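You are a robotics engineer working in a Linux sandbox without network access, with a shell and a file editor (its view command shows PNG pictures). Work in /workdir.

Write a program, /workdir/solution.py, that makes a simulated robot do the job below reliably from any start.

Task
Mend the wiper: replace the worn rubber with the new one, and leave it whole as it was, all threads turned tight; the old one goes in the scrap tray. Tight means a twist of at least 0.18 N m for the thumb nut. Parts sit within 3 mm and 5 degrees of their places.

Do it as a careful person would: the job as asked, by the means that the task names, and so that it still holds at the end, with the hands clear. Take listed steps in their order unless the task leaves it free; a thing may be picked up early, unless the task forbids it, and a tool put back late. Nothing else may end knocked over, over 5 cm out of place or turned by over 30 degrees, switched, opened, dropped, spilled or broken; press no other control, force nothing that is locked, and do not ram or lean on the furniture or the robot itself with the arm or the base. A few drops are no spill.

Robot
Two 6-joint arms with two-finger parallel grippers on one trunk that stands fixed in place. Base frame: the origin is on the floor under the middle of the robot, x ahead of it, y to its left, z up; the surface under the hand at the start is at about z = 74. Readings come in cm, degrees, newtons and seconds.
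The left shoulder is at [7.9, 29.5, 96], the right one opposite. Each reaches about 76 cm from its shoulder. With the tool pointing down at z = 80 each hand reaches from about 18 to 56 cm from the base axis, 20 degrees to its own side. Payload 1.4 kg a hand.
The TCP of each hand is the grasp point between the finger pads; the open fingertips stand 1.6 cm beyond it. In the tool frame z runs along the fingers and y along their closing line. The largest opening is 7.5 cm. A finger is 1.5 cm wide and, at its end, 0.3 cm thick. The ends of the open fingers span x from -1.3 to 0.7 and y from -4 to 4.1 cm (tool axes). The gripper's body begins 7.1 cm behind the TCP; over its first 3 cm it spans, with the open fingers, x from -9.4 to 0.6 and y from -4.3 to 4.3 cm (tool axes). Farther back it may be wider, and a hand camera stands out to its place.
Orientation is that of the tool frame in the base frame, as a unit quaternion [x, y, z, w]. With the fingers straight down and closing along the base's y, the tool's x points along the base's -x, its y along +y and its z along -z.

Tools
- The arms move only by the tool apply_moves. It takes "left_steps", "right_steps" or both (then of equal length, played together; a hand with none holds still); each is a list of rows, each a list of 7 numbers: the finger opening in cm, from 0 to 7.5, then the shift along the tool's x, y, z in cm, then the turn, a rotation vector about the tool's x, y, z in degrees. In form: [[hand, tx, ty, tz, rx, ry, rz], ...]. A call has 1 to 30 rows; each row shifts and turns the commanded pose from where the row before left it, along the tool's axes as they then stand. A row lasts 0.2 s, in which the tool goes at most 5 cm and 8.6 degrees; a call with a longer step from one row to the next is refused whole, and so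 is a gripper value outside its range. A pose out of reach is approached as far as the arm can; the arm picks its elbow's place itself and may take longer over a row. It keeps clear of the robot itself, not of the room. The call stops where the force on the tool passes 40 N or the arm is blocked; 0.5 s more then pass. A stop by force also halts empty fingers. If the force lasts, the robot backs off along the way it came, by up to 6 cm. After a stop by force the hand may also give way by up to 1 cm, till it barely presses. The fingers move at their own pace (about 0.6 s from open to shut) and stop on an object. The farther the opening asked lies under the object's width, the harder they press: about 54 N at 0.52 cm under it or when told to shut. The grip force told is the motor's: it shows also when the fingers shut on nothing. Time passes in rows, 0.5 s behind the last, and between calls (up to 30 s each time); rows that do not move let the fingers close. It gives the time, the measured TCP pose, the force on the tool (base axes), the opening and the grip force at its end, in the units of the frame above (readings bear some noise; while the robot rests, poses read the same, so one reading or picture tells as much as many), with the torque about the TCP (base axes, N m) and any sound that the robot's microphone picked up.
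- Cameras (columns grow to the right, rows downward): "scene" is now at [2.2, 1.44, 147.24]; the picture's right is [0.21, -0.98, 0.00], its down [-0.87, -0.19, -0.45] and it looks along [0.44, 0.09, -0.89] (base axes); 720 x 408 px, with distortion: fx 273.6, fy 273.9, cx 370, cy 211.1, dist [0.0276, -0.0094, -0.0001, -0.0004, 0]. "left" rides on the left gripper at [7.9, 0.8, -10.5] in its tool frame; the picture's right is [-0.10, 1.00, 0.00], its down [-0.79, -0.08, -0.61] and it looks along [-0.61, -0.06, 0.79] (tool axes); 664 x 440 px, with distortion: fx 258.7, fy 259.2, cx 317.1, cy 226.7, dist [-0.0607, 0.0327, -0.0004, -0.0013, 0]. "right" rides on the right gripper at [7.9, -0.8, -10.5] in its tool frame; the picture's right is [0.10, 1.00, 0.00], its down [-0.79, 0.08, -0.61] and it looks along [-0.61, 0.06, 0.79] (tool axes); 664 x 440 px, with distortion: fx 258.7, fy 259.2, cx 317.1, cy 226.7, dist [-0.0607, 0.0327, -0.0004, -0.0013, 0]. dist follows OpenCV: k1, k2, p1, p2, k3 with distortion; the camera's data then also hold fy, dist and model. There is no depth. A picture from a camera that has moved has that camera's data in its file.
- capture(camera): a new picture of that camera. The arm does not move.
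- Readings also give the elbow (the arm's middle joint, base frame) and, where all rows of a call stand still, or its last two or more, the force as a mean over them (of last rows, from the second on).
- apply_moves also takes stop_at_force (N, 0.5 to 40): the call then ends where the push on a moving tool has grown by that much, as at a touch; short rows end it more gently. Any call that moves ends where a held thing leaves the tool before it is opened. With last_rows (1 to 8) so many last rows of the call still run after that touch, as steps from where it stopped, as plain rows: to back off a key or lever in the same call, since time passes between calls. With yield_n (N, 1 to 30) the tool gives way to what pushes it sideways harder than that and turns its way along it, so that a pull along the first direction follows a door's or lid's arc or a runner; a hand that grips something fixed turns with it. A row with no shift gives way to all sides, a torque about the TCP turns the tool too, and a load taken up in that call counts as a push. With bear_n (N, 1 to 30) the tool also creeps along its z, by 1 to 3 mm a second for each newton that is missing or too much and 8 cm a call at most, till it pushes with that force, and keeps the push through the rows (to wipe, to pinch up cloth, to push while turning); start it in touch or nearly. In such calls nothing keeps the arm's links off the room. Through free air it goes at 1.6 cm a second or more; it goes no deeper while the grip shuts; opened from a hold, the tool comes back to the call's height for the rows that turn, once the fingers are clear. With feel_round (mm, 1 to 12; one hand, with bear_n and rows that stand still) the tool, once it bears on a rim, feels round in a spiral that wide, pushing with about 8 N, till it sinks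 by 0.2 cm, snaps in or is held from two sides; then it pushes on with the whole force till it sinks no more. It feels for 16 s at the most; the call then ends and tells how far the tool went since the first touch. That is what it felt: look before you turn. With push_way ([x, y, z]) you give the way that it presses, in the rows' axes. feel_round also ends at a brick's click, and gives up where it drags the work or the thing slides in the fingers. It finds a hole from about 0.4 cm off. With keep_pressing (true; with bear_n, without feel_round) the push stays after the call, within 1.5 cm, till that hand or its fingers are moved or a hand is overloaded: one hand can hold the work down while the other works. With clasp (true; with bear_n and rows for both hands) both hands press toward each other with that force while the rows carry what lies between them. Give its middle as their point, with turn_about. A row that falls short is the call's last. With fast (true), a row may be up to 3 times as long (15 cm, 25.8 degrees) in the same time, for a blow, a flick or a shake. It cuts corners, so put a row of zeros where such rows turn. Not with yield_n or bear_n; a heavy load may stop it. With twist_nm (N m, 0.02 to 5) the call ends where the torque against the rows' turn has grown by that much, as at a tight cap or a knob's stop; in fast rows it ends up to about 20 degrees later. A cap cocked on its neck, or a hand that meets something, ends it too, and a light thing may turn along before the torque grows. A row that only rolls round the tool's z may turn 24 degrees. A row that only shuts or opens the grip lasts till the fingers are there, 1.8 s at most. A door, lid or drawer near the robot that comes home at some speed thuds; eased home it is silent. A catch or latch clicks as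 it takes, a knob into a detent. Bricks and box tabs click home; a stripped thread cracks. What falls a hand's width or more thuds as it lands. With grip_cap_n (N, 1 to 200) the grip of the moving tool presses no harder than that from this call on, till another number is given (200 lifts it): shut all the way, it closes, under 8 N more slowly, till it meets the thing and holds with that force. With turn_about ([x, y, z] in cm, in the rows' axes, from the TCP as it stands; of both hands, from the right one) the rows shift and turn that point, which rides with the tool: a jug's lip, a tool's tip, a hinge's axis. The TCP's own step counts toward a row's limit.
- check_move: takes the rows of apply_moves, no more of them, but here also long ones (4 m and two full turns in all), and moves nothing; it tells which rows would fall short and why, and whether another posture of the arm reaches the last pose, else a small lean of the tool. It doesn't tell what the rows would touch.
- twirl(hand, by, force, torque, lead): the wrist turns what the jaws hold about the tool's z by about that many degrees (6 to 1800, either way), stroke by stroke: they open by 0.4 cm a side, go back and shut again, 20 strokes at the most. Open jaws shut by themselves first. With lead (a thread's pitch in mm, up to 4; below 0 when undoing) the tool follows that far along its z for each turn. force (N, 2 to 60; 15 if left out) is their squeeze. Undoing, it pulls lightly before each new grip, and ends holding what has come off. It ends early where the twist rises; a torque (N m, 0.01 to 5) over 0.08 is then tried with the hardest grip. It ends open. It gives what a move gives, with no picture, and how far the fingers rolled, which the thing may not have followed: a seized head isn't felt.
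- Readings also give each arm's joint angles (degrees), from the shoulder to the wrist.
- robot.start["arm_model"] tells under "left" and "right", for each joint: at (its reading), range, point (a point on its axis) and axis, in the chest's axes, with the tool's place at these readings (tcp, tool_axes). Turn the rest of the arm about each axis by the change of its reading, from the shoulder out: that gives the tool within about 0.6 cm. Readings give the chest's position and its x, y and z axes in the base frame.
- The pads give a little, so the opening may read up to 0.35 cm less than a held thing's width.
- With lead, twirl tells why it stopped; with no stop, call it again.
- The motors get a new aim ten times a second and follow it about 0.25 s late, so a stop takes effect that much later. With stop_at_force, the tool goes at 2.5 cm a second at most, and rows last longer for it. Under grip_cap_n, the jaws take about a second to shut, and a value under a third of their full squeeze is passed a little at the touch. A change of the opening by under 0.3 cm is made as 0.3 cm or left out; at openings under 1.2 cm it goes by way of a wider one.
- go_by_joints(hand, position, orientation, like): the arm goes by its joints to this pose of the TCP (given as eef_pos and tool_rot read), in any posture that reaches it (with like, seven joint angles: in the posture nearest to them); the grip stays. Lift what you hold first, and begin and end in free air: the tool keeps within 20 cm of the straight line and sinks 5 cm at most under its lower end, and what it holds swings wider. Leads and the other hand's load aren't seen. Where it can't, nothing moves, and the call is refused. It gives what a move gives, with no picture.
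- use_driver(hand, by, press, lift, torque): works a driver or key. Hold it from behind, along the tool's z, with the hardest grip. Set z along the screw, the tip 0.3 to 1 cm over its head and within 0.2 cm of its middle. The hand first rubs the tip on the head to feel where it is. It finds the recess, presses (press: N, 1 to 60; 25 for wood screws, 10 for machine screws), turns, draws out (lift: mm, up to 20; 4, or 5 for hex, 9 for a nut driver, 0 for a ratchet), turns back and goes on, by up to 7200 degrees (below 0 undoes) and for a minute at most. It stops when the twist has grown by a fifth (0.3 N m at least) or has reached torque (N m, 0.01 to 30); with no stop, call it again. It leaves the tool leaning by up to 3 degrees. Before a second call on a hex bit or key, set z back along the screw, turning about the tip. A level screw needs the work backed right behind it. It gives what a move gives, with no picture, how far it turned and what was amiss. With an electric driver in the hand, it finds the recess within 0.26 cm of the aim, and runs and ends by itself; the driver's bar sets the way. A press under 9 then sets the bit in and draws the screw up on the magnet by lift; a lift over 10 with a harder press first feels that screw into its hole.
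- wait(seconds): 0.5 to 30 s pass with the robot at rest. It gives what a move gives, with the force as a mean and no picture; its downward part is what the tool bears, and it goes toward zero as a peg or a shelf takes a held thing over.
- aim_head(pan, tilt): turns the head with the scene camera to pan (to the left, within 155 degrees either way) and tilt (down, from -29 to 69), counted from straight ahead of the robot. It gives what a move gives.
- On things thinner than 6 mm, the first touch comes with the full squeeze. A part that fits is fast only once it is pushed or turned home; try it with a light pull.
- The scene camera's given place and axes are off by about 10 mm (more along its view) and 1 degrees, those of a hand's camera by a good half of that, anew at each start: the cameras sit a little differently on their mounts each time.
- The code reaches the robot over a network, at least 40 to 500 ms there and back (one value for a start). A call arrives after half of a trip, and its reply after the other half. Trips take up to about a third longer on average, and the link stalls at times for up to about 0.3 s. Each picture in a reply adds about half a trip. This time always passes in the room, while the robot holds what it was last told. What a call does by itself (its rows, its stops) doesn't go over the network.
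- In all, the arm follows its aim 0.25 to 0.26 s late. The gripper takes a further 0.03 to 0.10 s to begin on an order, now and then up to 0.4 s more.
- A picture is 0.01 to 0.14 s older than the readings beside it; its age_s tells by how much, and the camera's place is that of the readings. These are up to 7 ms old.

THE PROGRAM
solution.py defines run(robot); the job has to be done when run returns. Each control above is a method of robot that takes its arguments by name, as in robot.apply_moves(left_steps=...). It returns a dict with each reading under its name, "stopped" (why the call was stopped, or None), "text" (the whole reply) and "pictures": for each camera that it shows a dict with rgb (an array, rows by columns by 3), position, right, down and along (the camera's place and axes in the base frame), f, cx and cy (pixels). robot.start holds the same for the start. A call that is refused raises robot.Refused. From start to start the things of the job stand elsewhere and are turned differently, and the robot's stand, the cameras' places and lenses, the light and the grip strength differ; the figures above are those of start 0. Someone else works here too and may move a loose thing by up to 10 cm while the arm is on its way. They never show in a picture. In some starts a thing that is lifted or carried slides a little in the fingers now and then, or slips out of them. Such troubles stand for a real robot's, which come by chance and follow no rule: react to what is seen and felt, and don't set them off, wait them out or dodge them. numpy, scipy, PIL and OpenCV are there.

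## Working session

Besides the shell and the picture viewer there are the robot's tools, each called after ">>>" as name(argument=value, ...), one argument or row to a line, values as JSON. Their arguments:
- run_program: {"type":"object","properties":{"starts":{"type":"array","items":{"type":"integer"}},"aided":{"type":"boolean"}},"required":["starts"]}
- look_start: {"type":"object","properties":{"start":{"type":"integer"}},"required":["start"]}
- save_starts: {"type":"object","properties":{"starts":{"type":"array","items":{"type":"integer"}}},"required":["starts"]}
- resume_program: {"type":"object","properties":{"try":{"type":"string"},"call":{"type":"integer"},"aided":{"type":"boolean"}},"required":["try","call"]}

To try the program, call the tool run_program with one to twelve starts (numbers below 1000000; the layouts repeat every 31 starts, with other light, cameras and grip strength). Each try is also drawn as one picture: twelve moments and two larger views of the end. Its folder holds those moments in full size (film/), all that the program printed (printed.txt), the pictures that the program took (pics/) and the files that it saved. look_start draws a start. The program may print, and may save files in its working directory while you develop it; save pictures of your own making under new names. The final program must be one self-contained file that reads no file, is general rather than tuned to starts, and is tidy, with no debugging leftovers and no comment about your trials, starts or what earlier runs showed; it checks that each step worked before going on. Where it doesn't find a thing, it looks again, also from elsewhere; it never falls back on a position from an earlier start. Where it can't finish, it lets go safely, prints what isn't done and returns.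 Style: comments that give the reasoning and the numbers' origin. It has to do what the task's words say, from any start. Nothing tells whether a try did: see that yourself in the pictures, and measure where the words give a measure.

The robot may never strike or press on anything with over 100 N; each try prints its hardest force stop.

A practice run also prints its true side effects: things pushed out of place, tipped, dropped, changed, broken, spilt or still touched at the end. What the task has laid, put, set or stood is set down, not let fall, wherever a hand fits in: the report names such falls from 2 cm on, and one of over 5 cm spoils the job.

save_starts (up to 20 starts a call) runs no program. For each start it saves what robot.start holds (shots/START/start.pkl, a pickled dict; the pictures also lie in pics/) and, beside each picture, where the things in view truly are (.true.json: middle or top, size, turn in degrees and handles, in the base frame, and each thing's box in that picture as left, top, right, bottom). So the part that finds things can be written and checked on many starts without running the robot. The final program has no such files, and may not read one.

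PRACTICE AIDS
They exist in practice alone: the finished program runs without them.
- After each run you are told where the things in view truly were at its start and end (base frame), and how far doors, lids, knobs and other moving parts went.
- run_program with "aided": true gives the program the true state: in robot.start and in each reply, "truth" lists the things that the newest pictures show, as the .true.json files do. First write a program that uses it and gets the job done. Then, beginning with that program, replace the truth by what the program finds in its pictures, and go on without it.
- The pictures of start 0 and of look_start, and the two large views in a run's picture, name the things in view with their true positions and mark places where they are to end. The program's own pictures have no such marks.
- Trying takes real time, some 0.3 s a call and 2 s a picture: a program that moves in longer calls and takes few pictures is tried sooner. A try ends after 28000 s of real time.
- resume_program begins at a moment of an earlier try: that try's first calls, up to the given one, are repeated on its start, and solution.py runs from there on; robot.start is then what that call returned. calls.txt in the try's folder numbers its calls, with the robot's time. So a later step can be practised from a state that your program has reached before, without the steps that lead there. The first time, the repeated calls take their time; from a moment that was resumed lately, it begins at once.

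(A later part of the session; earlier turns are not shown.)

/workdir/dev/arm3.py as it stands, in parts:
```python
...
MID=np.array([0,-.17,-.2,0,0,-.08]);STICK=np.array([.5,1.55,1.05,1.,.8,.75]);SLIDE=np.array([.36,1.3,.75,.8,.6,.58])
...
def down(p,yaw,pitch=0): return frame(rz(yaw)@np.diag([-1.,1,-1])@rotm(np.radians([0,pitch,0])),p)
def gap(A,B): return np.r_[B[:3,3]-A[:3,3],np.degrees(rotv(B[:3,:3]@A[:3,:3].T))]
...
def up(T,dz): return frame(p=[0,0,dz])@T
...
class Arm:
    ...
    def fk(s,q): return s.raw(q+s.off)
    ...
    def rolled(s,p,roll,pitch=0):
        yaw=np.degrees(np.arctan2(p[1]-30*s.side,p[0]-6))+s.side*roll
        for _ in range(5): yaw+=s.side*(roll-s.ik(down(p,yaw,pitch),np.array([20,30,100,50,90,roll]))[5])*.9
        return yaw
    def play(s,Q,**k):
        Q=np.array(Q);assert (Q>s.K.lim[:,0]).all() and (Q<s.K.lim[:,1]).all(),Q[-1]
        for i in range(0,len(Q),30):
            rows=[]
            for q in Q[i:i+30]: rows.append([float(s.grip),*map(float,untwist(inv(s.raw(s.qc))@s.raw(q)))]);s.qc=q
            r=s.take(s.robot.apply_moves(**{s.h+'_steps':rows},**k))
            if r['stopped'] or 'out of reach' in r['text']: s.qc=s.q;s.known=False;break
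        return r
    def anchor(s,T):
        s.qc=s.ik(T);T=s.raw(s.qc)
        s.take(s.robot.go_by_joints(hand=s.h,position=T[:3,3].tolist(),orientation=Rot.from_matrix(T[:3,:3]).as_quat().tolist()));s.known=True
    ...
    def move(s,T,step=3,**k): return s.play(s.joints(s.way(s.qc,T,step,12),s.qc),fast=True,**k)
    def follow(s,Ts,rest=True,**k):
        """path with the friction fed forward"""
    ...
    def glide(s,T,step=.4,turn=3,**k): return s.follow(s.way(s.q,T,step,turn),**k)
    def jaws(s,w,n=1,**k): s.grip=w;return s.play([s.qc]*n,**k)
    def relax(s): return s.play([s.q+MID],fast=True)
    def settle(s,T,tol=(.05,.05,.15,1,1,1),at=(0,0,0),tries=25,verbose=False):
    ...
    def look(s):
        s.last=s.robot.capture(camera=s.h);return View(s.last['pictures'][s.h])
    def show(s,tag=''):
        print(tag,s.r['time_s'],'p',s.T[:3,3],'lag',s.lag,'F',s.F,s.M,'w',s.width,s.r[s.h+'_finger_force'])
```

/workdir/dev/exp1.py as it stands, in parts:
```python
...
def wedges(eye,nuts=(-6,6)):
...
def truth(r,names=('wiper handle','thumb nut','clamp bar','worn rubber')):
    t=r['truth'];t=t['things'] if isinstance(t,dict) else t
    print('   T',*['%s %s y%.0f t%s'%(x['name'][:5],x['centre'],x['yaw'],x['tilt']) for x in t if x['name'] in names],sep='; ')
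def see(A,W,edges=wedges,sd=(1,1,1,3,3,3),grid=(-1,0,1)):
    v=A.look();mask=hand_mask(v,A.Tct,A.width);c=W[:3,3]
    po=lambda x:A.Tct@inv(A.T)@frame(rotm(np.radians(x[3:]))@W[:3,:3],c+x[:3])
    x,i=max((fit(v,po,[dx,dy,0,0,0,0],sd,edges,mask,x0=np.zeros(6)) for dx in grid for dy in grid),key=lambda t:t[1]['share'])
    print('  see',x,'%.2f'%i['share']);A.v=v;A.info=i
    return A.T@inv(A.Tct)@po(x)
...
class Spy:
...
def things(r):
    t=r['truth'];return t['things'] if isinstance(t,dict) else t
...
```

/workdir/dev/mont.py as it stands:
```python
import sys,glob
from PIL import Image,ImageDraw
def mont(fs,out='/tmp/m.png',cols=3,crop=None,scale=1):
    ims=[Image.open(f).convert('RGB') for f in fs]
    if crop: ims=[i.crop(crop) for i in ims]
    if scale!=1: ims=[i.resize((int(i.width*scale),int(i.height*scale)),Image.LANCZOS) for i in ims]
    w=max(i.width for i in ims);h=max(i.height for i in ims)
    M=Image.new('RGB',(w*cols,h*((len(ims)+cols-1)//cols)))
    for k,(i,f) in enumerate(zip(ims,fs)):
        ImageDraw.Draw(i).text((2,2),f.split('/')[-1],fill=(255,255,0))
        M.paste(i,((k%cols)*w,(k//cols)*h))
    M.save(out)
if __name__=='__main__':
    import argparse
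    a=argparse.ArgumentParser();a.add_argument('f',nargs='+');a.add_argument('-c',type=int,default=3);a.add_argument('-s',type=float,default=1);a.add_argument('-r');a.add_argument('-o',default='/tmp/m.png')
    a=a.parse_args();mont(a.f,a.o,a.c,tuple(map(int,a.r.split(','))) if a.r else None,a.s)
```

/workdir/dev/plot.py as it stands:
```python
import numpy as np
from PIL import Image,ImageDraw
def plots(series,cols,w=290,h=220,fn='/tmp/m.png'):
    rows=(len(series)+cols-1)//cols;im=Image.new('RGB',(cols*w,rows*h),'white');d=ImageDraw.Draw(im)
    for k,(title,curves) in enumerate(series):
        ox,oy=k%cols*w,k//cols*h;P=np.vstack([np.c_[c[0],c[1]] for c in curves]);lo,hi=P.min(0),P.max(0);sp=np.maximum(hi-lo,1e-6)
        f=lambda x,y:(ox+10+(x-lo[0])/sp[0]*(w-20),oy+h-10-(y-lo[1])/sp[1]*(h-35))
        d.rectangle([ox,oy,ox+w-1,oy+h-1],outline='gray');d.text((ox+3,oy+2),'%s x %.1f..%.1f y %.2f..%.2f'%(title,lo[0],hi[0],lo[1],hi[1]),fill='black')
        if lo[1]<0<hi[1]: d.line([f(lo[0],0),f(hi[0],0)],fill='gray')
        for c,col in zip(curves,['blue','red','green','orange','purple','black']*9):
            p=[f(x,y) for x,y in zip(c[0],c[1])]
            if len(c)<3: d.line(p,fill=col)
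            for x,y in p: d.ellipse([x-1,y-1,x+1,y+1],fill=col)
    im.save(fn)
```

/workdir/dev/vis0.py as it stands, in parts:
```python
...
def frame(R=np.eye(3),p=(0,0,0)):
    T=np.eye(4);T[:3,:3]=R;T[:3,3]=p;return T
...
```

>>> run_program(
  starts=[10],
  aided=true,
)

```text
start 10: the program ran to its end; ended at 345 s after 218 calls; force stops 0; side effects: sq nut1 is still touched; picture: runs/018_start10/film.png
truly, at the start (base frame, cm): wiper handle middle [40.7, -1.1, 75.8], turned -90.0 degrees; new rubber middle [51.9, -28.2, 75.0], turned -125.0 degrees; clamp bar middle [37.7, -1.1, 76.0], turned -90.0 degrees; thumb nut middle [37.7, 4.9, 77.2], turned -90.0 degrees; thumb nut middle [37.7, -7.1, 77.2], turned -90.0 degrees; worn rubber middle [36.7, -1.1, 75.0], turned -90.0 degrees; scrap top [53.3, 24.6, 74.4], turned -79.0 degrees; spare rubber board middle [52.0, -22.3, 74.3], turned -94.0 degrees; scrap tray middle [53.3, 24.6, 75.1], turned -79.0 degrees
truly, at the end (base frame, cm): wiper handle middle [40.8, -1.2, 75.8], turned -90.0 degrees; new rubber middle [51.9, -28.2, 75.0], turned -125.0 degrees; clamp bar middle [37.8, -1.2, 76.0], turned -90.0 degrees; thumb nut middle [37.8, 4.8, 77.2], turned -90.0 degrees; thumb nut middle [37.7, -7.3, 81.9], turned -147.0 degrees; worn rubber middle [36.9, -1.2, 75.0], turned -90.0 degrees; scrap top [53.3, 24.6, 74.4], turned -79.0 degrees; spare rubber board middle [52.0, -22.3, 74.3], turned -94.0 degrees; scrap tray middle [53.3, 24.6, 75.1], turned -79.0 degrees; wiper leaflet middle [78.5, 2.5, 87.3], turned -90.0 degrees

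  see [-0.46 -0.69  0.18  0.21  1.15 -3.25] 0.97
cal [ 0.01  0.38  0.57 -2.32  1.44 -2.28  0.51 -0.72 -0.63 -0.64] [0.06 0.12 0.09 0.29 0.8  0.22]
  see [ 0.06 -0.1  -0.09  0.2   0.   -0.25] 0.94
0 0 43.9 p [38.21 -7.85 77.71] lag [ 0.03 -0.04  0.31 -0.17  0.23 -0.92] F [0.5 0.3 0.9] [ 0.2   0.01 -0.02] w 2.35 24.6
  see [-0.01  0.03 -0.01  0.23 -0.   -0.04] 0.95
1 0 61.5 p [38.14 -7.8  77.69] lag [-0.1  -0.34  0.64 -0.46  0.15 -1.45] F [ 0.4 -0.4 -0.1] [ 0.16 -0.12 -0.07] w 2.35 26.2
  see [ 0.   -0.05 -0.02  0.2   0.01  0.02] 0.94
2 1 80.7 p [38.13 -7.86 77.73] lag [ 0.04 -0.47  0.97 -0.98  0.46 -1.15] F [-1.  0.  0.] [ 0.21 -0.14 -0.04] w 2.34 25.8
  see [ 0.02 -0.03 -0.01  0.24 -0.01 -0.12] 0.91
3 18 120.1 p [38.03 -7.8  77.85] lag [-0.01 -0.38  1.06 -1.19  0.82 -1.42] F [0.  0.4 2.6] [ 0.2  -0.04 -0.05] w 2.32 23.1
  see [-0.01 -0.01  0.    0.2  -0.02  0.11] 0.92
4 1 139.1 p [38.12 -7.85 77.86] lag [ 0.19 -0.46  1.07 -1.07  0.94 -1.21] F [0.2 0.1 1.4] [ 0.22 -0.07 -0.07] w 2.34 24.4
  see [-0.    0.03  0.03  0.32 -0.    0.03] 0.92
5 1 158.3 p [38.07 -7.75 77.96] lag [-0.02 -0.45  1.03 -1.    0.79 -1.39] F [-0.5 -0.4  0. ] [ 0.22 -0.04 -0.05] w 2.34 22.7
  see [ 0.04 -0.03 -0.02  0.23 -0.01  0.  ] 0.90
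6 5 182.0 p [38.03 -7.76 77.99] lag [-0.05 -0.4   0.96 -1.05  0.96 -1.26] F [ 0.7  0.  -1. ] [ 0.21 -0.03 -0.08] w 2.33 21.4
  see [-0.05  0.04 -0.01  0.16 -0.01 -0.  ] 0.92
7 25 229.7 p [38.27 -7.92 78.18] lag [ 0.08 -0.46  1.28 -1.32  0.08 -1.2 ] F [ 0.8 -0.8  0.3] [ 0.22 -0.1  -0.05] w 2.35 23.2
  see [ 0.07 -0.07  0.02  0.1  -0.    0.15] 0.90
8 25 277.3 p [38.15 -7.8  78.32] lag [-0.05 -0.1   0.94 -1.11  0.76 -1.34] F [-0.7  0.6  0.7] [ 0.2  -0.06 -0.06] w 2.33 23.6
  see [ 0.02  0.03 -0.01  0.15 -0.02  0.2 ] 0.95
9 22 321.9 p [38.35 -7.85 78.26] lag [-0.02 -0.5   1.21 -1.13  0.25 -1.1 ] F [0.6 0.6 1.8] [ 0.08  0.04 -0.07] w 2.34 22.6
  see [ 0.06  0.    0.01  0.09 -0.02  0.29] 0.88
10 2 341.8 p [38.37 -7.9  78.13] lag [ 0.15 -0.82  1.35 -1.35  0.67 -0.68] F [1.2 0.7 0.3] [ 0.07  0.01 -0.04] w 2.35 22.4
  see [ 0.02 -0.02  0.09 -0.19 -0.56 -0.05] 0.74
   T; wiper [40.8, -1.2, 75.8] y-90 t0; thumb [37.8, 4.8, 77.2] y-90 t0; thumb [37.9, -7.2, 78.2] y-147 t1
pull 343.4 p [38.39 -7.87 78.53] lag [ 0.06 -1.13  0.97 -0.53  0.46 -0.28] F [ 0.5  0.4 -1.4] [0.01 0.01 0.01] w 2.35 22.1
   T; wiper [40.8, -1.2, 75.8] y-90 t0; clamp [37.8, -1.2, 76.0] y-90 t0; thumb [37.8, 4.8, 77.2] y-90 t0; thumb [37.8, -7.3, 81.9] y-147 t1; worn  [36.9, -1.2, 75.0] y-90 t0
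```

```bash
cd /workdir; d=$(ls -d runs/* | tail -1); cut -c1-200 $d/printed.txt | sed -n 10,42p
```

```text
cal [ 0.01  0.38  0.57 -2.32  1.44 -2.28  0.51 -0.72 -0.63 -0.64] [0.06 0.12 0.09 0.29 0.8  0.22]
  see [ 0.06 -0.1  -0.09  0.2   0.   -0.25] 0.94
0 0 43.9 p [38.21 -7.85 77.71] lag [ 0.03 -0.04  0.31 -0.17  0.23 -0.92] F [0.5 0.3 0.9] [ 0.2   0.01 -0.02] w 2.35 24.6
  see [-0.01  0.03 -0.01  0.23 -0.   -0.04] 0.95
1 0 61.5 p [38.14 -7.8  77.69] lag [-0.1  -0.34  0.64 -0.46  0.15 -1.45] F [ 0.4 -0.4 -0.1] [ 0.16 -0.12 -0.07] w 2.35 26.2
  see [ 0.   -0.05 -0.02  0.2   0.01  0.02] 0.94
2 1 80.7 p [38.13 -7.86 77.73] lag [ 0.04 -0.47  0.97 -0.98  0.46 -1.15] F [-1.  0.  0.] [ 0.21 -0.14 -0.04] w 2.34 25.8
  see [ 0.02 -0.03 -0.01  0.24 -0.01 -0.12] 0.91
3 18 120.1 p [38.03 -7.8  77.85] lag [-0.01 -0.38  1.06 -1.19  0.82 -1.42] F [0.  0.4 2.6] [ 0.2  -0.04 -0.05] w 2.32 23.1
  see [-0.01 -0.01  0.    0.2  -0.02  0.11] 0.92
4 1 139.1 p [38.12 -7.85 77.86] lag [ 0.19 -0.46  1.07 -1.07  0.94 -1.21] F [0.2 0.1 1.4] [ 0.22 -0.07 -0.07] w 2.34 24.4
  see [-0.    0.03  0.03  0.32 -0.    0.03] 0.92
5 1 158.3 p [38.07 -7.75 77.96] lag [-0.02 -0.45  1.03 -1.    0.79 -1.39] F [-0.5 -0.4  0. ] [ 0.22 -0.04 -0.05] w 2.34 22.7
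  see [ 0.04 -0.03 -0.02  0.23 -0.01  0.  ] 0.90
6 5 182.0 p [38.03 -7.76 77.99] lag [-0.05 -0.4   0.96 -1.05  0.96 -1.26] F [ 0.7  0.  -1. ] [ 0.21 -0.03 -0.08] w 2.33 21.4
  see [-0.05  0.04 -0.01  0.16 -0.01 -0.  ] 0.92
7 25 229.7 p [38.27 -7.92 78.18] lag [ 0.08 -0.46  1.28 -1.32  0.08 -1.2 ] F [ 0.8 -0.8  0.3] [ 0.22 -0.1  -0.05] w 2.35 23.2
  see [ 0.07 -0.07  0.02  0.1  -0.    0.15] 0.90
8 25 277.3 p [38.15 -7.8  78.32] lag [-0.05 -0.1   0.94 -1.11  0.76 -1.34] F [-0.7  0.6  0.7] [ 0.2  -0.06 -0.06] w 2.33 23.6
  see [ 0.02  0.03 -0.01  0.15 -0.02  0.2 ] 0.95
9 22 321.9 p [38.35 -7.85 78.26] lag [-0.02 -0.5   1.21 -1.13  0.25 -1.1 ] F [0.6 0.6 1.8] [ 0.08  0.04 -0.07] w 2.34 22.6
  see [ 0.06  0.    0.01  0.09 -0.02  0.29] 0.88
10 2 341.8 p [38.37 -7.9  78.13] lag [ 0.15 -0.82  1.35 -1.35  0.67 -0.68] F [1.2 0.7 0.3] [ 0.07  0.01 -0.04] w 2.35 22.4
  see [ 0.02 -0.02  0.09 -0.19 -0.56 -0.05] 0.74
   T; wiper [40.8, -1.2, 75.8] y-90 t0; thumb [37.8, 4.8, 77.2] y-90 t0; thumb [37.9, -7.2, 78.2] y-147 t1
pull 343.4 p [38.39 -7.87 78.53] lag [ 0.06 -1.13  0.97 -0.53  0.46 -0.28] F [ 0.5  0.4 -1.4] [0.01 0.01 0.01] w 2.35 22.1
   T; wiper [40.8, -1.2, 75.8] y-90 t0; clamp [37.8, -1.2, 76.0] y-90 t0; thumb [37.8, 4.8, 77.2] y-90 t0; thumb [37.8, -7.3, 81.9] y-147 t1; worn  [36.9, -1.2, 75.0] y-90 t0
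```

```bash
cd /workdir; d=$(ls -d runs/* | tail -1); ls $d/pics/*right.png | tail -4; python3 dev/mont.py $(ls $d/pics/*right.png | tail -4) -c 2 -r 130,90,530,340 -s 2
```

```text
runs/018_start10/pics/210_right.png
runs/018_start10/pics/243_right.png
runs/018_start10/pics/251_right.png
runs/018_start10/pics/253_right.png
```

View /tmp/m.png

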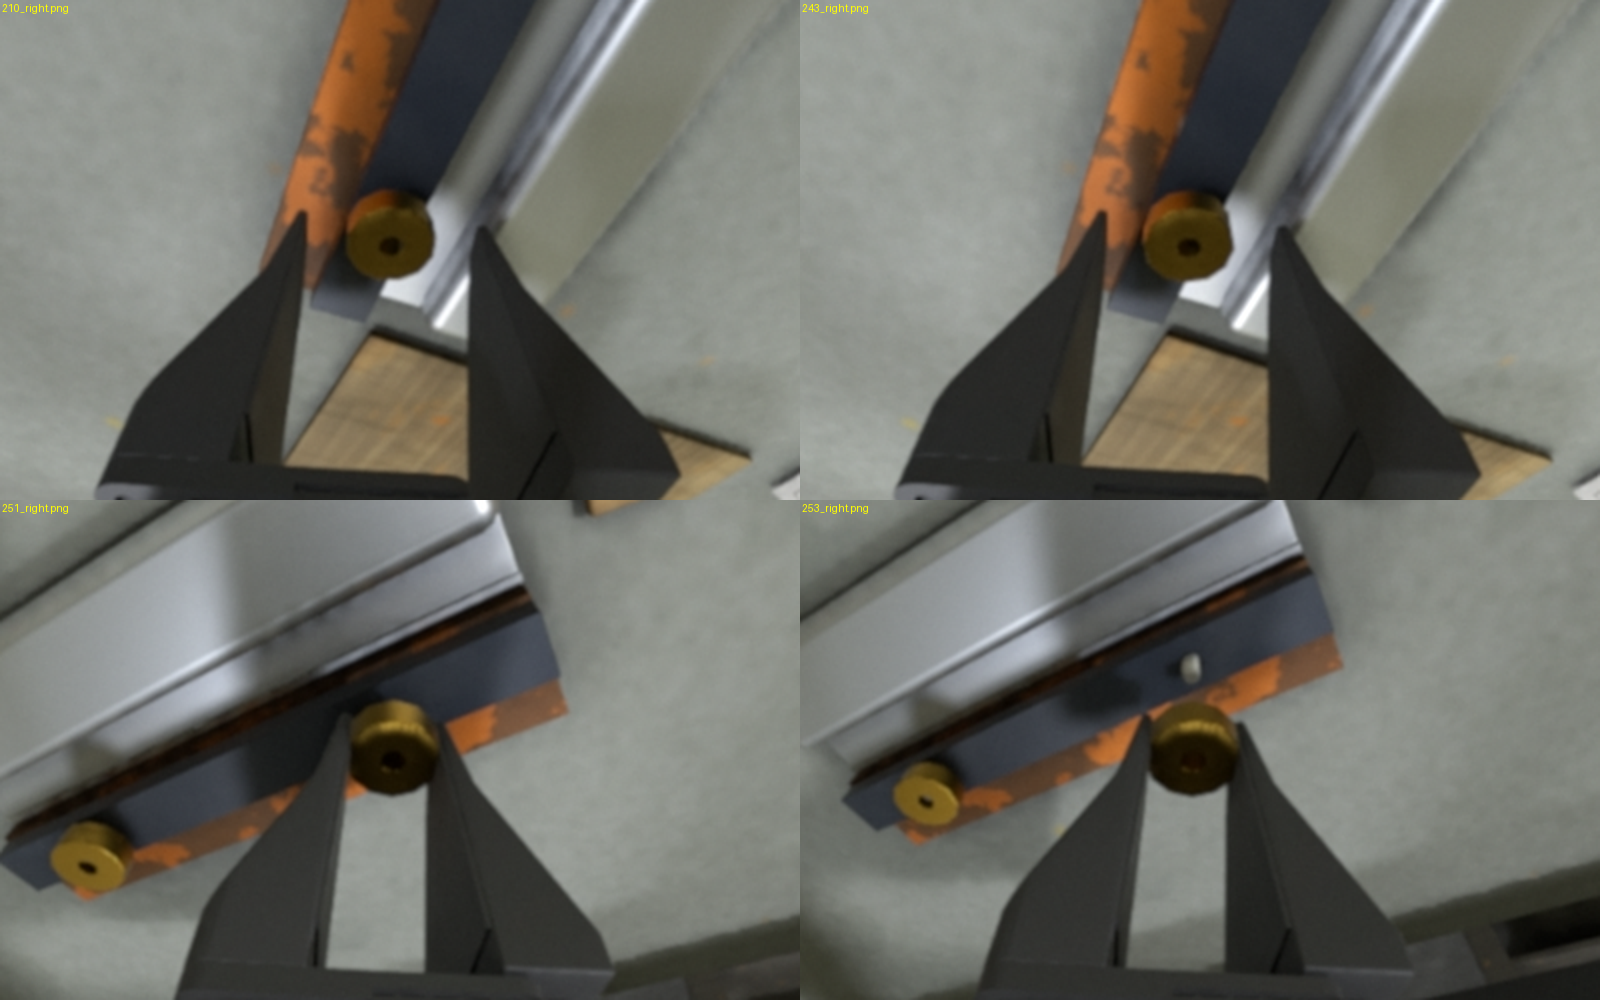

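```bash
cd /workdir; cat >> dev/exp1.py <<'E'
def flat(V): return frame(rz(np.degrees(np.arctan2(V[1,0],V[0,0]))),V[:3,3])
def restore(robot,n):
    st=pickle.load(open('/workdir/shots/%d/start.pkl'%n,'rb'));robot.start=dict(robot.start);robot.start['arm_model']=st['arm_model']
    for k in st: robot.start.setdefault(k,st[k])
E
cat > solution.py <<'E'
import sys; sys.path.insert(0,'/workdir/dev')
from exp1 import *
def run(robot):
    robot=Spy(robot);restore(robot,10)
    R=Arm(robot,'right');R.off,R.Tct,W,R.qc=pickle.load(open('/workdir/runs/018_start10/state.pkl','rb'));R.grip=0;R.relax()
    SD=(1,1,1,.5,.5,3);N=('wiper handle','thumb nut');ed=lambda e:wedges(e,(-6,))
    for du in(0,.15,.3,-.15,-.3):
        print('--',du);p=ap(W,[6,0,5]);Y0=R.rolled(p,105);Y1=R.rolled(p,-105);at=lambda z,y,d=0:down(ap(W,[6+d,0,z]),y)
        R.move(at(7,Y1));R.glide(at(6,Y1,du));W=flat(see(R,W,ed,SD,grid=(0,)))
        R.glide(at(5.6,Y1,du));n=R.settle(at(5.6,Y1,du),tol=(.05,.05,.2,.7,.7,3),tries=10);R.look();truth(R.last,N);R.show('over %d'%n)
        R.glide(at(4.5,Y1,du),rest=False);R.look();truth(R.last,N);R.show('down')
        R.follow([at(4.5,Y1+(Y0-Y1)*t) for t in np.linspace(0,1,20)[1:]]);R.look();truth(R.last,N);R.show('turned')
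        R.glide(at(5.8,Y0));R.look();truth(R.last,N);R.show('pull')
        R.glide(at(4.9,Y0))
        R.follow([at(4.9+.1*t,Y0+(Y1+10-Y0)*t) for t in np.linspace(0,1,20)[1:]]);R.glide(at(5.8,Y1));R.look();truth(R.last,N);R.show('undone')
        if [x for x in things(R.last) if x['name']=='wiper handle'][0]['centre'][2]>75.85: break
E
```

```text
(no output)
```

>>> resume_program(
  try="018_start10",
  call=218,
  aided=true,
)

```text
start 10: the program ran to its end; ended at 497 s after 118 calls; force stops 0; side effects: sq nut1 is still touched; picture: runs/019_start10/film.png
truly, at the start (base frame, cm): wiper handle middle [40.7, -1.1, 75.8], turned -90.0 degrees; new rubber middle [51.9, -28.2, 75.0], turned -125.0 degrees; clamp bar middle [37.7, -1.1, 76.0], turned -90.0 degrees; thumb nut middle [37.7, 4.9, 77.2], turned -90.0 degrees; thumb nut middle [37.7, -7.1, 77.2], turned -90.0 degrees; worn rubber middle [36.7, -1.1, 75.0], turned -90.0 degrees; scrap top [53.3, 24.6, 74.4], turned -79.0 degrees; spare rubber board middle [52.0, -22.3, 74.3], turned -94.0 degrees; scrap tray middle [53.3, 24.6, 75.1], turned -79.0 degrees
truly, at the end (base frame, cm): wiper handle middle [41.7, -1.2, 75.8], turned -86.0 degrees; new rubber middle [51.9, -28.2, 75.0], turned -125.0 degrees; clamp bar middle [38.7, -1.4, 76.0], turned -86.0 degrees; thumb nut middle [38.3, 4.6, 77.2], turned -86.0 degrees; thumb nut middle [39.5, -7.3, 78.8], turned -146.0 degrees; worn rubber middle [37.8, -1.4, 75.0], turned -86.0 degrees; scrap top [53.3, 24.6, 74.4], turned -79.0 degrees; spare rubber board middle [52.0, -22.3, 74.3], turned -94.0 degrees; scrap tray middle [53.3, 24.6, 75.1], turned -79.0 degrees; wiper leaflet middle [78.5, 2.5, 87.3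], turned -90.0 degrees
 0.04  0.34] F [ 0.1  0.5 -0.4] [-0.03  0.01  0.  ] w 2.35 22.0
-- -0.15
  see [ 0.11  0.14  0.01 -0.05 -0.29  1.21] 0.69
   T; wiper [41.6, -1.1, 75.8] y-86 t0; thumb [38.2, 4.7, 77.2] y-86 t0; thumb [39.2, -6.9, 79.1] y-153 t0
over 10 448.2 p [39.7  -7.65 79.35] lag [-0.04  0.25  0.45 -0.09 -0.14 -0.02] F [-3.  -1.9  0.2] [ 0.03 -0.02  0.05] w 2.35 22.1
   T; wiper [41.6, -1.1, 75.8] y-86 t0; thumb [38.2, 4.7, 77.2] y-86 t0; thumb [39.3, -6.8, 78.4] y-147 t1
down 449.9 p [39.8  -7.52 78.63] lag [ 0.05 -1.11  2.87 -2.98  0.85 -1.04] F [1.9 2.9 2.7] [ 0.    0.07 -0.08] w 2.35 22.1
   T; wiper [41.6, -1.1, 75.8] y-86 t0; thumb [38.2, 4.7, 77.2] y-86 t0; thumb [38.2, -7.7, 78.3] y-8 t2
turned 454.8 p [38.72 -8.35 78.56] lag [ 0.02  0.48  1.25 -4.05  0.06  1.05] F [-1.7 -1.9  4.4] [-0.01 -0.07  0.03] w 2.35 23.2
   T; wiper [41.6, -1.1, 75.8] y-86 t0; thumb [38.2, 4.7, 77.2] y-86 t0; thumb [38.7, -7.5, 78.5] y-9 t1
pull 456.5 p [39.3  -8.16 78.77] lag [ 0.15 -0.84  0.53 -0.7   0.08  0.14] F [ 0.2  0.1 -0.2] [-0.02  0.01  0.03] w 2.35 22.5
   T; wiper [41.7, -1.2, 75.8] y-86 t0; thumb [38.3, 4.6, 77.2] y-86 t0; thumb [39.1, -6.9, 79.0] y-146 t1
undone 464.6 p [39.64 -7.66 79.26] lag [-0.04 -0.29  0.96 -0.45  0.33  0.26] F [-1.1 -0.9 -1.4] [0.07 0.04 0.02] w 2.35 22.4
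-- -0.3
  see [ 0.13 -0.05 -0.01  0.03 -0.24  0.49] 0.66
   T; wiper [41.7, -1.2, 75.8] y-86 t0; thumb [38.3, 4.6, 77.2] y-86 t0; thumb [39.6, -6.8, 79.1] y-155 t1
over 10 480.3 p [40.03 -7.42 79.53] lag [ 0.01 -0.02  1.02 -0.31 -0.05  0.01] F [-2.7 -1.6 -0.6] [ 0.02 -0.02  0.01] w 2.35 22.4
   T; wiper [41.7, -1.2, 75.8] y-86 t0; thumb [38.3, 4.6, 77.2] y-86 t0; thumb [39.4, -6.8, 78.4] y-147 t1
down 482.0 p [39.91 -7.55 78.74] lag [ 0.12 -0.94  2.7  -3.13  0.72 -1.33] F [1.4 1.9 3.9] [-0.04  0.1  -0.03] w 2.35 22.2
   T; wiper [41.7, -1.2, 75.8] y-86 t0; thumb [38.3, 4.6, 77.2] y-86 t0; thumb [39.6, -7.3, 78.4] y-8 t2
turned 486.9 p [40.07 -8.01 78.74] lag [ 0.15  0.66  1.41 -1.67 -0.22  0.4 ] F [-1.5 -0.5  0.1] [0.   0.03 0.04] w 2.35 22.5
   T; wiper [41.7, -1.2, 75.8] y-86 t0; thumb [38.3, 4.6, 77.2] y-86 t0; thumb [39.1, -7.4, 78.4] y-9 t1
pull 488.5 p [39.66 -8.16 78.78] lag [ 0.1  -0.88  0.69 -0.52 -0.17 -0.11] F [ 0.1  0.3 -1.4] [-0.02  0.   -0.01] w 2.35 22.2
   T; wiper [41.7, -1.2, 75.8] y-86 t0; thumb [38.3, 4.6, 77.2] y-86 t0; thumb [39.5, -7.3, 78.8] y-146 t1
undone 496.6 p [39.89 -7.9  79.18] lag [ 0.23 -0.22  0.61 -0.05  0.35  0.17] F [-1.5 -0.4 -0.4] [0.02 0.   0.  ] w 2.35 22.2
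```

```bash
cd /workdir; d=$(ls -d runs/* | tail -1); cut -c1-200 $d/printed.txt | head -40
```

```text
-- 0
  see [-0.06 -0.03  0.02  0.01 -0.33 -0.09] 0.68
   T; wiper [40.8, -1.2, 75.8] y-90 t0; thumb [37.8, 4.8, 77.2] y-90 t0; thumb [38.0, -7.2, 78.9] y-154 t0
over 10 361.9 p [38.46 -7.88 79.16] lag [ 0.06  0.01  0.21 -0.02  0.14  0.36] F [-1.9 -1.3 -0.9] [ 0.01  0.   -0.02] w 2.35 22.0
   T; wiper [40.8, -1.2, 75.8] y-90 t0; thumb [37.8, 4.8, 77.2] y-90 t0; thumb [38.0, -7.1, 78.4] y-147 t1
down 363.4 p [38.4  -7.74 78.63] lag [ 0.27 -0.45  1.94 -2.65  0.94 -1.11] F [0.9 2.8 3.3] [-0.03  0.1  -0.05] w 2.35 21.8
   T; wiper [40.8, -1.2, 75.8] y-90 t0; thumb [37.8, 4.8, 77.2] y-90 t0; thumb [36.9, -7.1, 77.9] y-7 t1
turned 368.4 p [37.56 -7.95 78.16] lag [-0.24 -0.23  1.36 -3.3   0.77  1.41] F [-1.6 -0.4  2.5] [-0.04 -0.1   0.01] w 2.35 22.2
   T; wiper [41.0, -1.2, 75.8] y-89 t0; thumb [37.9, 4.7, 77.2] y-89 t0; thumb [37.3, -7.1, 78.4] y-8 t0
pull 370.1 p [37.99 -7.94 78.7 ] lag [-0.16 -0.96  0.62 -0.85  0.34  0.32] F [-0.1 -0.1  0. ] [0.   0.05 0.03] w 2.34 22.6
   T; wiper [41.0, -1.2, 75.8] y-89 t0; thumb [37.9, 4.7, 77.2] y-89 t0; thumb [38.3, -7.2, 79.1] y-146 t2
undone 378.1 p [38.72 -7.87 79.38] lag [ 0.35  0.    0.87 -0.51  0.25  0.63] F [-1.3 -0.7 -0.4] [ 0.03 -0.01  0.01] w 2.35 21.8
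-- 0.15
  see [ 0.17 -0.03  0.01  0.04 -0.29  0.67] 0.69
   T; wiper [41.0, -1.2, 75.8] y-89 t0; thumb [37.9, 4.7, 77.2] y-89 t0; thumb [38.2, -7.4, 78.9] y-152 t0
over 10 393.6 p [38.66 -8.16 79.13] lag [ 0.06 -0.02  0.1  -0.01 -0.01  0.08] F [-1.8 -0.5 -0.7] [ 0.01 -0.04 -0.02] w 2.35 21.8
   T; wiper [41.0, -1.2, 75.8] y-89 t0; thumb [37.9, 4.7, 77.2] y-89 t0; thumb [38.3, -7.2, 78.4] y-147 t1
down 395.1 p [38.8  -7.88 78.59] lag [ 0.31  0.21  2.8  -3.27  0.84 -1.2 ] F [0.7 3.  6.4] [-0.02  0.1  -0.06] w 2.34 22.1
   T; wiper [41.0, -1.2, 75.8] y-89 t0; thumb [37.9, 4.7, 77.2] y-89 t0; thumb [37.1, -7.1, 77.9] y-7 t1
turned 400.1 p [37.83 -7.97 78.14] lag [-0.19  0.    0.85 -2.6   0.86  1.28] F [-2.8 -0.7  3.1] [-0.03 -0.08  0.04] w 2.34 22.3
   T; wiper [41.1, -1.2, 75.8] y-88 t0; thumb [38.0, 4.7, 77.2] y-88 t0; thumb [37.3, -7.1, 78.3] y-8 t1
pull 401.8 p [38.04 -7.94 78.55] lag [-0.16 -1.03  0.22 -0.53  0.73  0.3 ] F [-1.4 -0.5 -0.9] [0.04 0.   0.03] w 2.34 22.3
   T; wiper [41.4, -1.2, 75.8] y-87 t0; thumb [38.1, 4.7, 77.2] y-87 t0; thumb [38.4, -7.4, 78.7] y-146 t1
undone 409.8 p [38.84 -8.01 79.  ] lag [ 0.24 -0.62  0.86 -0.42 -0.03  0.33] F [ 0.5  0.1 -1. ] [ 0.01 -0.02  0.  ] w 2.34 22.1
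-- 0.3
  see [ 0.45 -0.12  0.02  0.09 -0.22  1.69] 0.67
   T; wiper [41.4, -1.2, 75.8] y-87 t0; thumb [38.1, 4.7, 77.2] y-87 t0; thumb [38.8, -7.8, 78.6] y-146 t1
over 2 416.0 p [39.23 -8.49 78.84] lag [ 0.06  0.03 -0.   -0.   -0.02 -0.06] F [-2.  -1.3  0. ] [ 0.   -0.03  0.01] w 2.34 21.9
   T; wiper [41.4, -1.2, 75.8] y-87 t0; thumb [38.1, 4.7, 77.2] y-87 t0; thumb [38.8, -7.8, 78.4] y-146 t1
down 417.3 p [39.16 -8.45 78.55] lag [ 0.31  2.    1.62 -2.84  0.54  0.66] F [-2.4 -0.6  6.2] [0.02 0.06 0.05] w 2.34 21.6
   T; wiper [41.4, -1.2, 75.8] y-87 t0; thumb [38.1, 4.7, 77.2] y-87 t0; thumb [37.7, -7.2, 77.9] y-7 t1
turned 422.2 p [38.42 -8.07 78.13] lag [-0.08  0.    0.68 -2.42  1.23  1.32] F [-3.5  0.1  2.4] [ 0.01 -0.07  0.06] w 2.34 21.6
   T; wiper [41.5, -1.2, 75.8] y-87 t0; thumb [38.2, 4.6, 77.2] y-87 t0; thumb [37.9, -7.3, 78.1] y-8 t1
pull 424.2 p [38.55 -8.12 78.34] lag [-0.11 -1.26 -0.02 -0.34  0.85  0.21] F [-1.2 -0.3 -1.9] [0.05 0.   0.  ] w 2.34 21.8
   T; wiper [41.6, -1.1, 75.8] y-86 t0; thumb [38.2, 4.7, 77.2] y-86 t0; thumb [39.1, -7.5, 78.7] y-146 t1
undone 432.3 p [39.5  -8.15 79.01] lag [ 0.31 -0.65  0.9  -0.42  0.04  0.34] F [ 0.1  0.5 -0.4] [-0.03  0.01  0.  ] w 2.35 22.0
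-- -0.15
  see [ 0.11  0.14  0.01 -0.05 -0.29  1.21] 0.69
   T; wiper [41.6, -1.1, 75.8] y-86 t0; thumb [38.2, 4.7, 77.2] y-86 t0; thumb [39.2, -6.9, 79.1] y-153 t0
over 10 448.2 p [39.7  -7.65 79.35] lag [-0.04  0.25  0.45 -0.09 -0.14 -0.02] F [-3.  -1.9  0.2] [ 0.03 -0.02  0.05] w 2.35 22.1
```

```bash
cd /workdir; cat > solution.py <<'E'
import sys; sys.path.insert(0,'/workdir/dev')
from exp1 import *
def run(robot):
    robot=Spy(robot);restore(robot,10)
    R=Arm(robot,'right');R.off,R.Tct,W,R.qc=pickle.load(open('/workdir/runs/018_start10/state.pkl','rb'));R.grip=0;R.relax()
    p=ap(W,[6,0,5]);Y1=R.rolled(p,-105);at=lambda z,y,d=0:down(ap(W,[6+d,0,z]),y)
    R.move(at(9,Y1));R.glide(at(8,Y1));R.settle(at(8,Y1),tol=(.05,.05,.2,.7,.7,3),tries=8,verbose=True)
    rng=np.random.default_rng(0);q0=R.q.copy();log=[]
    for i in range(240):
        q=R.q;sg=np.where(rng.random(6)<.5+(q0-q)*.6,1,-1)*(rng.random(6)<[.5,.3,.3,.5,.5,.5]);n=1+i%3
        a=sg*STICK*rng.uniform(.7,[2.6,1.9,1.5][n-1],6)
        R.play([q+MID+a]*n+[q+MID],fast=True);log.append((n,q,a,R.q-q))
    pickle.dump(log,open('log.pkl','wb'))
E
```

```text
(no output)
```

>>> resume_program(
  try="018_start10",
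  call=218,
)

```text
start 10: the program ran to its end; ended at 644 s after 251 calls; force stops 0; side effects: sq nut1 is still touched; picture: runs/020_start10/film.png
truly, at the start (base frame, cm): wiper handle middle [40.7, -1.1, 75.8], turned -90.0 degrees; new rubber middle [51.9, -28.2, 75.0], turned -125.0 degrees; clamp bar middle [37.7, -1.1, 76.0], turned -90.0 degrees; thumb nut middle [37.7, 4.9, 77.2], turned -90.0 degrees; thumb nut middle [37.7, -7.1, 77.2], turned -90.0 degrees; worn rubber middle [36.7, -1.1, 75.0], turned -90.0 degrees; scrap top [53.3, 24.6, 74.4], turned -79.0 degrees; spare rubber board middle [52.0, -22.3, 74.3], turned -94.0 degrees; scrap tray middle [53.3, 24.6, 75.1], turned -79.0 degrees
truly, at the end (base frame, cm): wiper handle middle [40.8, -1.2, 75.8], turned -90.0 degrees; new rubber middle [51.9, -28.2, 75.0], turned -125.0 degrees; clamp bar middle [37.8, -1.2, 76.0], turned -90.0 degrees; thumb nut middle [37.8, 4.8, 77.2], turned -90.0 degrees; thumb nut middle [48.6, -2.3, 91.7], turned -152.0 degrees; worn rubber middle [36.9, -1.2, 75.0], turned -90.0 degrees; scrap top [53.3, 24.6, 74.4], turned -79.0 degrees; spare rubber board middle [52.0, -22.3, 74.3], turned -94.0 degrees; wiper leaflet middle [78.5, 2.5, 87.3], turned -90.0 degrees; scrap tray middle [53.3, 24.6, 75.1], turned -79.0 degrees
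    0 [-0.14 -0.19 -0.18 -0.21 -0.4   0.08]
          d [0.   0.27 0.   0.   0.   2.07] a [0.   1.72 0.   0.   0.   3.32] moved [-0.06  0.66 -0.04  0.08 -0.05  2.13]
    1 [ 0.07  0.09  0.24  0.22 -0.96  2.26]
          d [ 0.16 -0.35  0.    0.    0.32 -0.22] a [ 0.72 -1.8   0.    0.    1.26 -1.06] moved [ 0.01 -0.09 -0.06  0.02  0.23 -0.31]
    2 [-0.02  0.08  0.14  0.31 -0.72  1.95]
          d [ 0.2   0.    0.    0.    0.23 -0.38] a [ 0.92  0.    0.    0.    1.17 -1.17] moved [ 0.09  0.07 -0.54  0.17  0.19 -0.48]
    3 [-0.24 -0.12 -0.03  0.26 -0.37  1.38]
          d [ 0.    0.    0.    0.4  -0.28  1.11] a [ 0.    0.    0.    1.43 -1.19  2.07] moved [-0.06  0.06 -0.47  1.1  -0.4   1.08]
    4 [-0.01  0.   -0.13  0.41 -1.15  2.53]
          d [ 0.    0.    0.    0.    0.   -0.11] a [ 0.    0.    0.    0.    0.   -0.59] moved [-0.01 -0.04 -0.33  0.19 -0.03 -0.  ]
    5 [-0.11 -0.09 -0.28  0.28 -1.04  2.53]
          d [0.   0.32 0.   0.   0.   0.56] a [0.   1.49 0.   0.   0.   1.12] moved [-0.04  0.17 -0.19 -0.06  0.02  0.1 ]
    6 [-0.2  -0.12 -0.25  0.25 -0.98  2.66]
          d [0.2  0.33 0.   0.   0.24 1.89] a [1.02 1.57 0.   0.   1.18 3.  ] moved [ 0.08  0.45 -0.08  0.    0.1   1.72]
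    7 [-0.06  0.    0.01  0.59 -1.19  4.3 ]
          d [0.15 0.   0.   0.   0.2  0.46] a [1.04 0.   0.   0.   1.24 1.15] moved [ 0.13 -0.02 -0.18  0.    0.13  0.08]
   > 157 apply_moves right hand out of reach, approached as far as the arm can: row 1 (row 1: the arm can't take that pose from this posture; short by 3.0 cm and 4.0 degrees)
```

```bash
cd /workdir; d=$(ls -d runs/* | tail -1); cat > /tmp/p.py <<E
import sys; sys.path.insert(0,'dev')
from plot import *; import pickle
L=pickle.load(open('$d/log.pkl','rb'));S=[]
for n in(1,2,3):
    A=np.array([l[1:] for l in L if l[0]==n])
    for j in range(6): S.append(('n%d j%d'%(n,j),[(A[:,1,j],A[:,2,j],0)]))
plots(S,6,w=270,h=270)
E
python3 /tmp/p.py
```

```text
(no output)
```

View /tmp/m.png

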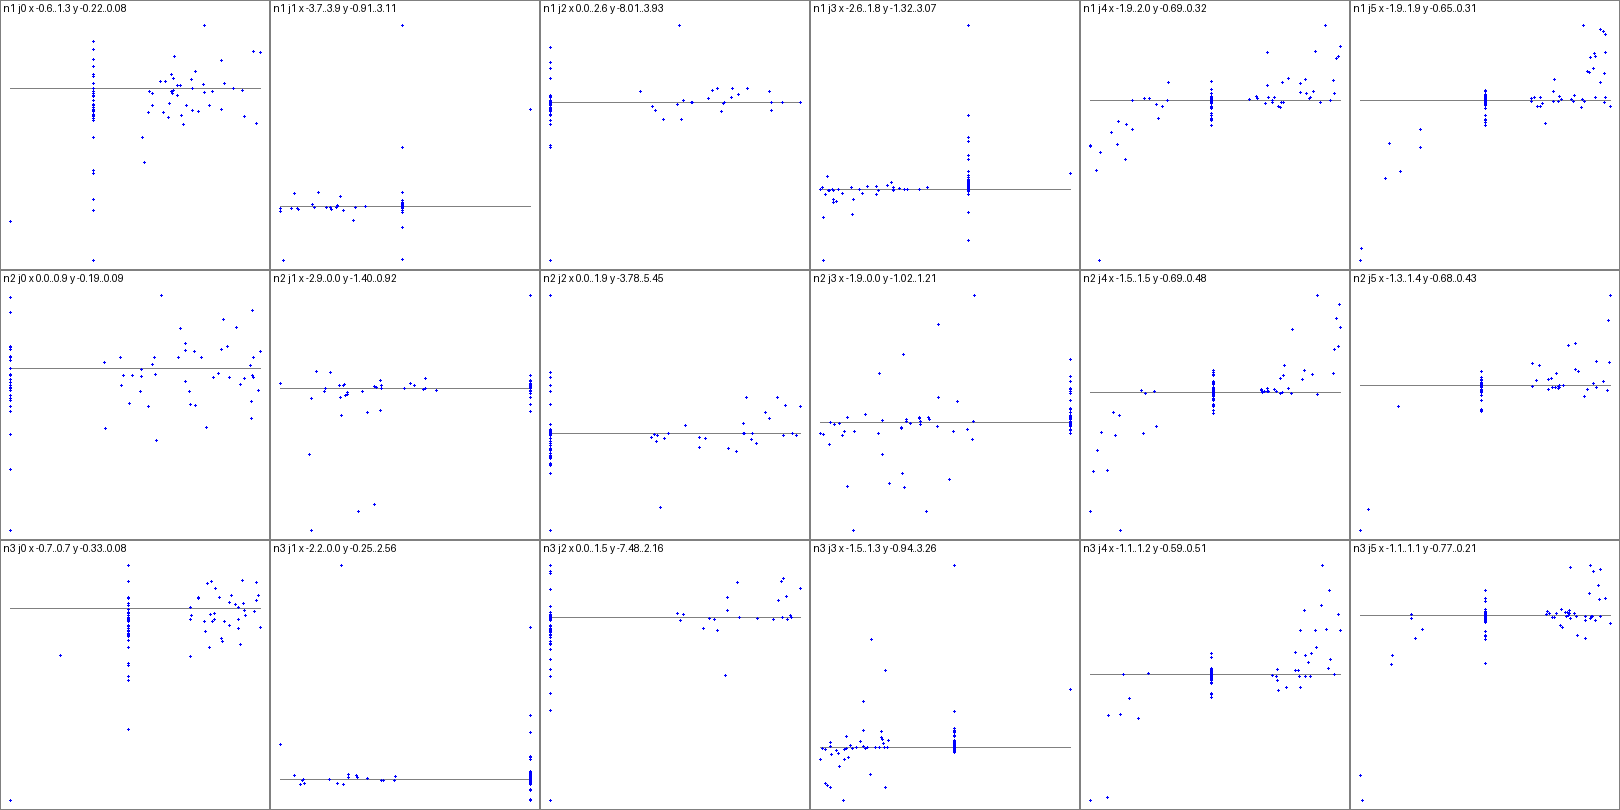

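```bash
cd /workdir; cat > solution.py <<'E'
import sys; sys.path.insert(0,'/workdir/dev')
from exp1 import *
def probe(A,tag):
    q=A.qc.copy();a=STICK+.9;o=[]
    for t0,t1 in((0,1),(1,-1),(-1,1)):
        A.play([q+a*t for t in np.linspace(t0,t1,12)[1:]],fast=True);o.append(A.q-q)
    A.play([q],fast=True);print(tag,'offset',(o[0]+o[2])/4+o[1]/2,gap(A.fk(q),A.fk(q+(o[0]+o[2])/4+o[1]/2)))
def run(robot):
    robot=Spy(robot)
    L=Arm(robot,'left');R=Arm(robot,'right')
    L.anchor(down([28,30,93],0));R.anchor(down([28,-30,93],0))
    p=[34,-10,86];Y0=R.rolled(p,105);Y1=R.rolled(p,-105);H=down(p,R.rolled(p,0));R.move(H);R.anchor(H);probe(R,'anchored');probe(R,'again')
    for i in range(60): R.play([R.qc])
    probe(R,'60 zero calls');R.anchor(H)
    for i in range(4): R.move(down(p,Y0));R.move(down(p,Y1))
    R.move(H);probe(R,'4 rolls');R.anchor(H)
    for i in range(4): R.move(down(p,Y0));R.follow([down(p,Y0+(Y1-Y0)*t) for t in np.linspace(0,1,28)[1:]])
    R.move(H);probe(R,'4 follow');R.anchor(H)
    rng=np.random.default_rng(0);q=R.qc.copy()
    for i in range(60): R.play([q+STICK*rng.uniform(-1.5,1.5,6)]*2+[q],fast=True)
    probe(R,'60 pulses');R.anchor(H)
    for i in range(10): R.jaws(0,grip_cap_n=25);R.jaws(4)
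    probe(R,'10 grips');R.anchor(H)
E
```

```text
(no output)
```

>>> run_program(
  starts=[10],
  aided=true,
)

```text
start 10: the program ran to its end; ended at 311 s after 195 calls; force stops 0; side effects: none; picture: runs/021_start10/film.png
truly, at the start (base frame, cm): wiper handle middle [40.7, -1.1, 75.8], turned -90.0 degrees; new rubber middle [51.9, -28.2, 75.0], turned -125.0 degrees; clamp bar middle [37.7, -1.1, 76.0], turned -90.0 degrees; thumb nut middle [37.7, 4.9, 77.2], turned -90.0 degrees; thumb nut middle [37.7, -7.1, 77.2], turned -90.0 degrees; worn rubber middle [36.7, -1.1, 75.0], turned -90.0 degrees; scrap top [53.3, 24.6, 74.4], turned -79.0 degrees; spare rubber board middle [52.0, -22.3, 74.3], turned -94.0 degrees; scrap tray middle [53.3, 24.6, 75.1], turned -79.0 degrees
truly, at the end (base frame, cm): wiper handle middle [40.7, -1.1, 75.8], turned -90.0 degrees; new rubber middle [51.9, -28.2, 75.0], turned -125.0 degrees; clamp bar middle [37.7, -1.1, 76.0], turned -90.0 degrees; thumb nut middle [37.7, 4.9, 77.2], turned -90.0 degrees; thumb nut middle [37.7, -7.1, 77.2], turned -90.0 degrees; worn rubber middle [36.7, -1.1, 75.0], turned -90.0 degrees; scrap top [53.3, 24.6, 74.4], turned -79.0 degrees; spare rubber board middle [52.0, -22.3, 74.3], turned -94.0 degrees; scrap tray middle [53.3, 24.6, 75.1], turned -79.0 degrees
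anchored offset [-0.01  0.26  0.15  0.    0.02  0.04] [-0.1  -0.08 -0.2  -0.26  0.32 -0.05]
again offset [ 0.    0.11  0.32 -0.06 -0.04 -0.02] [-0.15 -0.1  -0.18 -0.19  0.33  0.02]
60 zero calls offset [ 0.08  0.27  0.39 -0.14  0.11  0.09] [-0.19 -0.11 -0.3  -0.39  0.37 -0.01]
4 rolls offset [ 0.03  0.17  0.35 -0.09  0.06  0.07] [-0.16 -0.11 -0.22 -0.3   0.31 -0.04]
4 follow offset [-0.19  0.48 -0.02  0.12 -0.04  0.01] [-0.04 -0.16 -0.26 -0.31  0.5  -0.2 ]
60 pulses offset [0.15 0.23 0.07 0.07 0.02 0.07] [-0.15  0.01 -0.15 -0.23  0.3   0.09]
10 grips offset [-0.14  0.12  0.32  0.02 -0.08 -0.13] [-0.13 -0.18 -0.17 -0.21  0.42 -0.01]
```

```bash
cd /workdir; cat >> dev/exp1.py <<'E'
def probe(A,tag):
    q=A.qc.copy();a=STICK+.9;o=[]
    for t0,t1 in((0,1),(1,-1),(-1,1)):
        A.play([q+a*t for t in np.linspace(t0,t1,8)[1:]],fast=True);o.append(A.q-q)
    A.play([q],fast=True);m=(o[0]+o[2])/4+o[1]/2+MID;print(tag,'offset',m,gap(A.fk(q),A.fk(q+m)),'band',a-(o[0]+o[2])/4+o[1]/2)
E
cat > solution.py <<'E'
import sys; sys.path.insert(0,'/workdir/dev')
from exp1 import *
def run(robot):
    robot=Spy(robot);restore(robot,10)
    R=Arm(robot,'right');R.off,R.Tct,W,R.qc=pickle.load(open('/workdir/runs/018_start10/state.pkl','rb'));R.grip=0
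    R.move(up(R.cmd,3));H=R.cmd;probe(R,'resumed')
    R.anchor(H);probe(R,'anchored')
    rng=np.random.default_rng(0);q=R.qc.copy()
    for i in range(20): R.play([q+STICK*rng.uniform(-1.5,1.5,6)]*2+[q],fast=True)
    probe(R,'20 pulses')
    for r in(0,105): R.move(down(H[:3,3],R.rolled(H[:3,3],r)));probe(R,'roll %d'%r)
E
```

```text
(no output)
```

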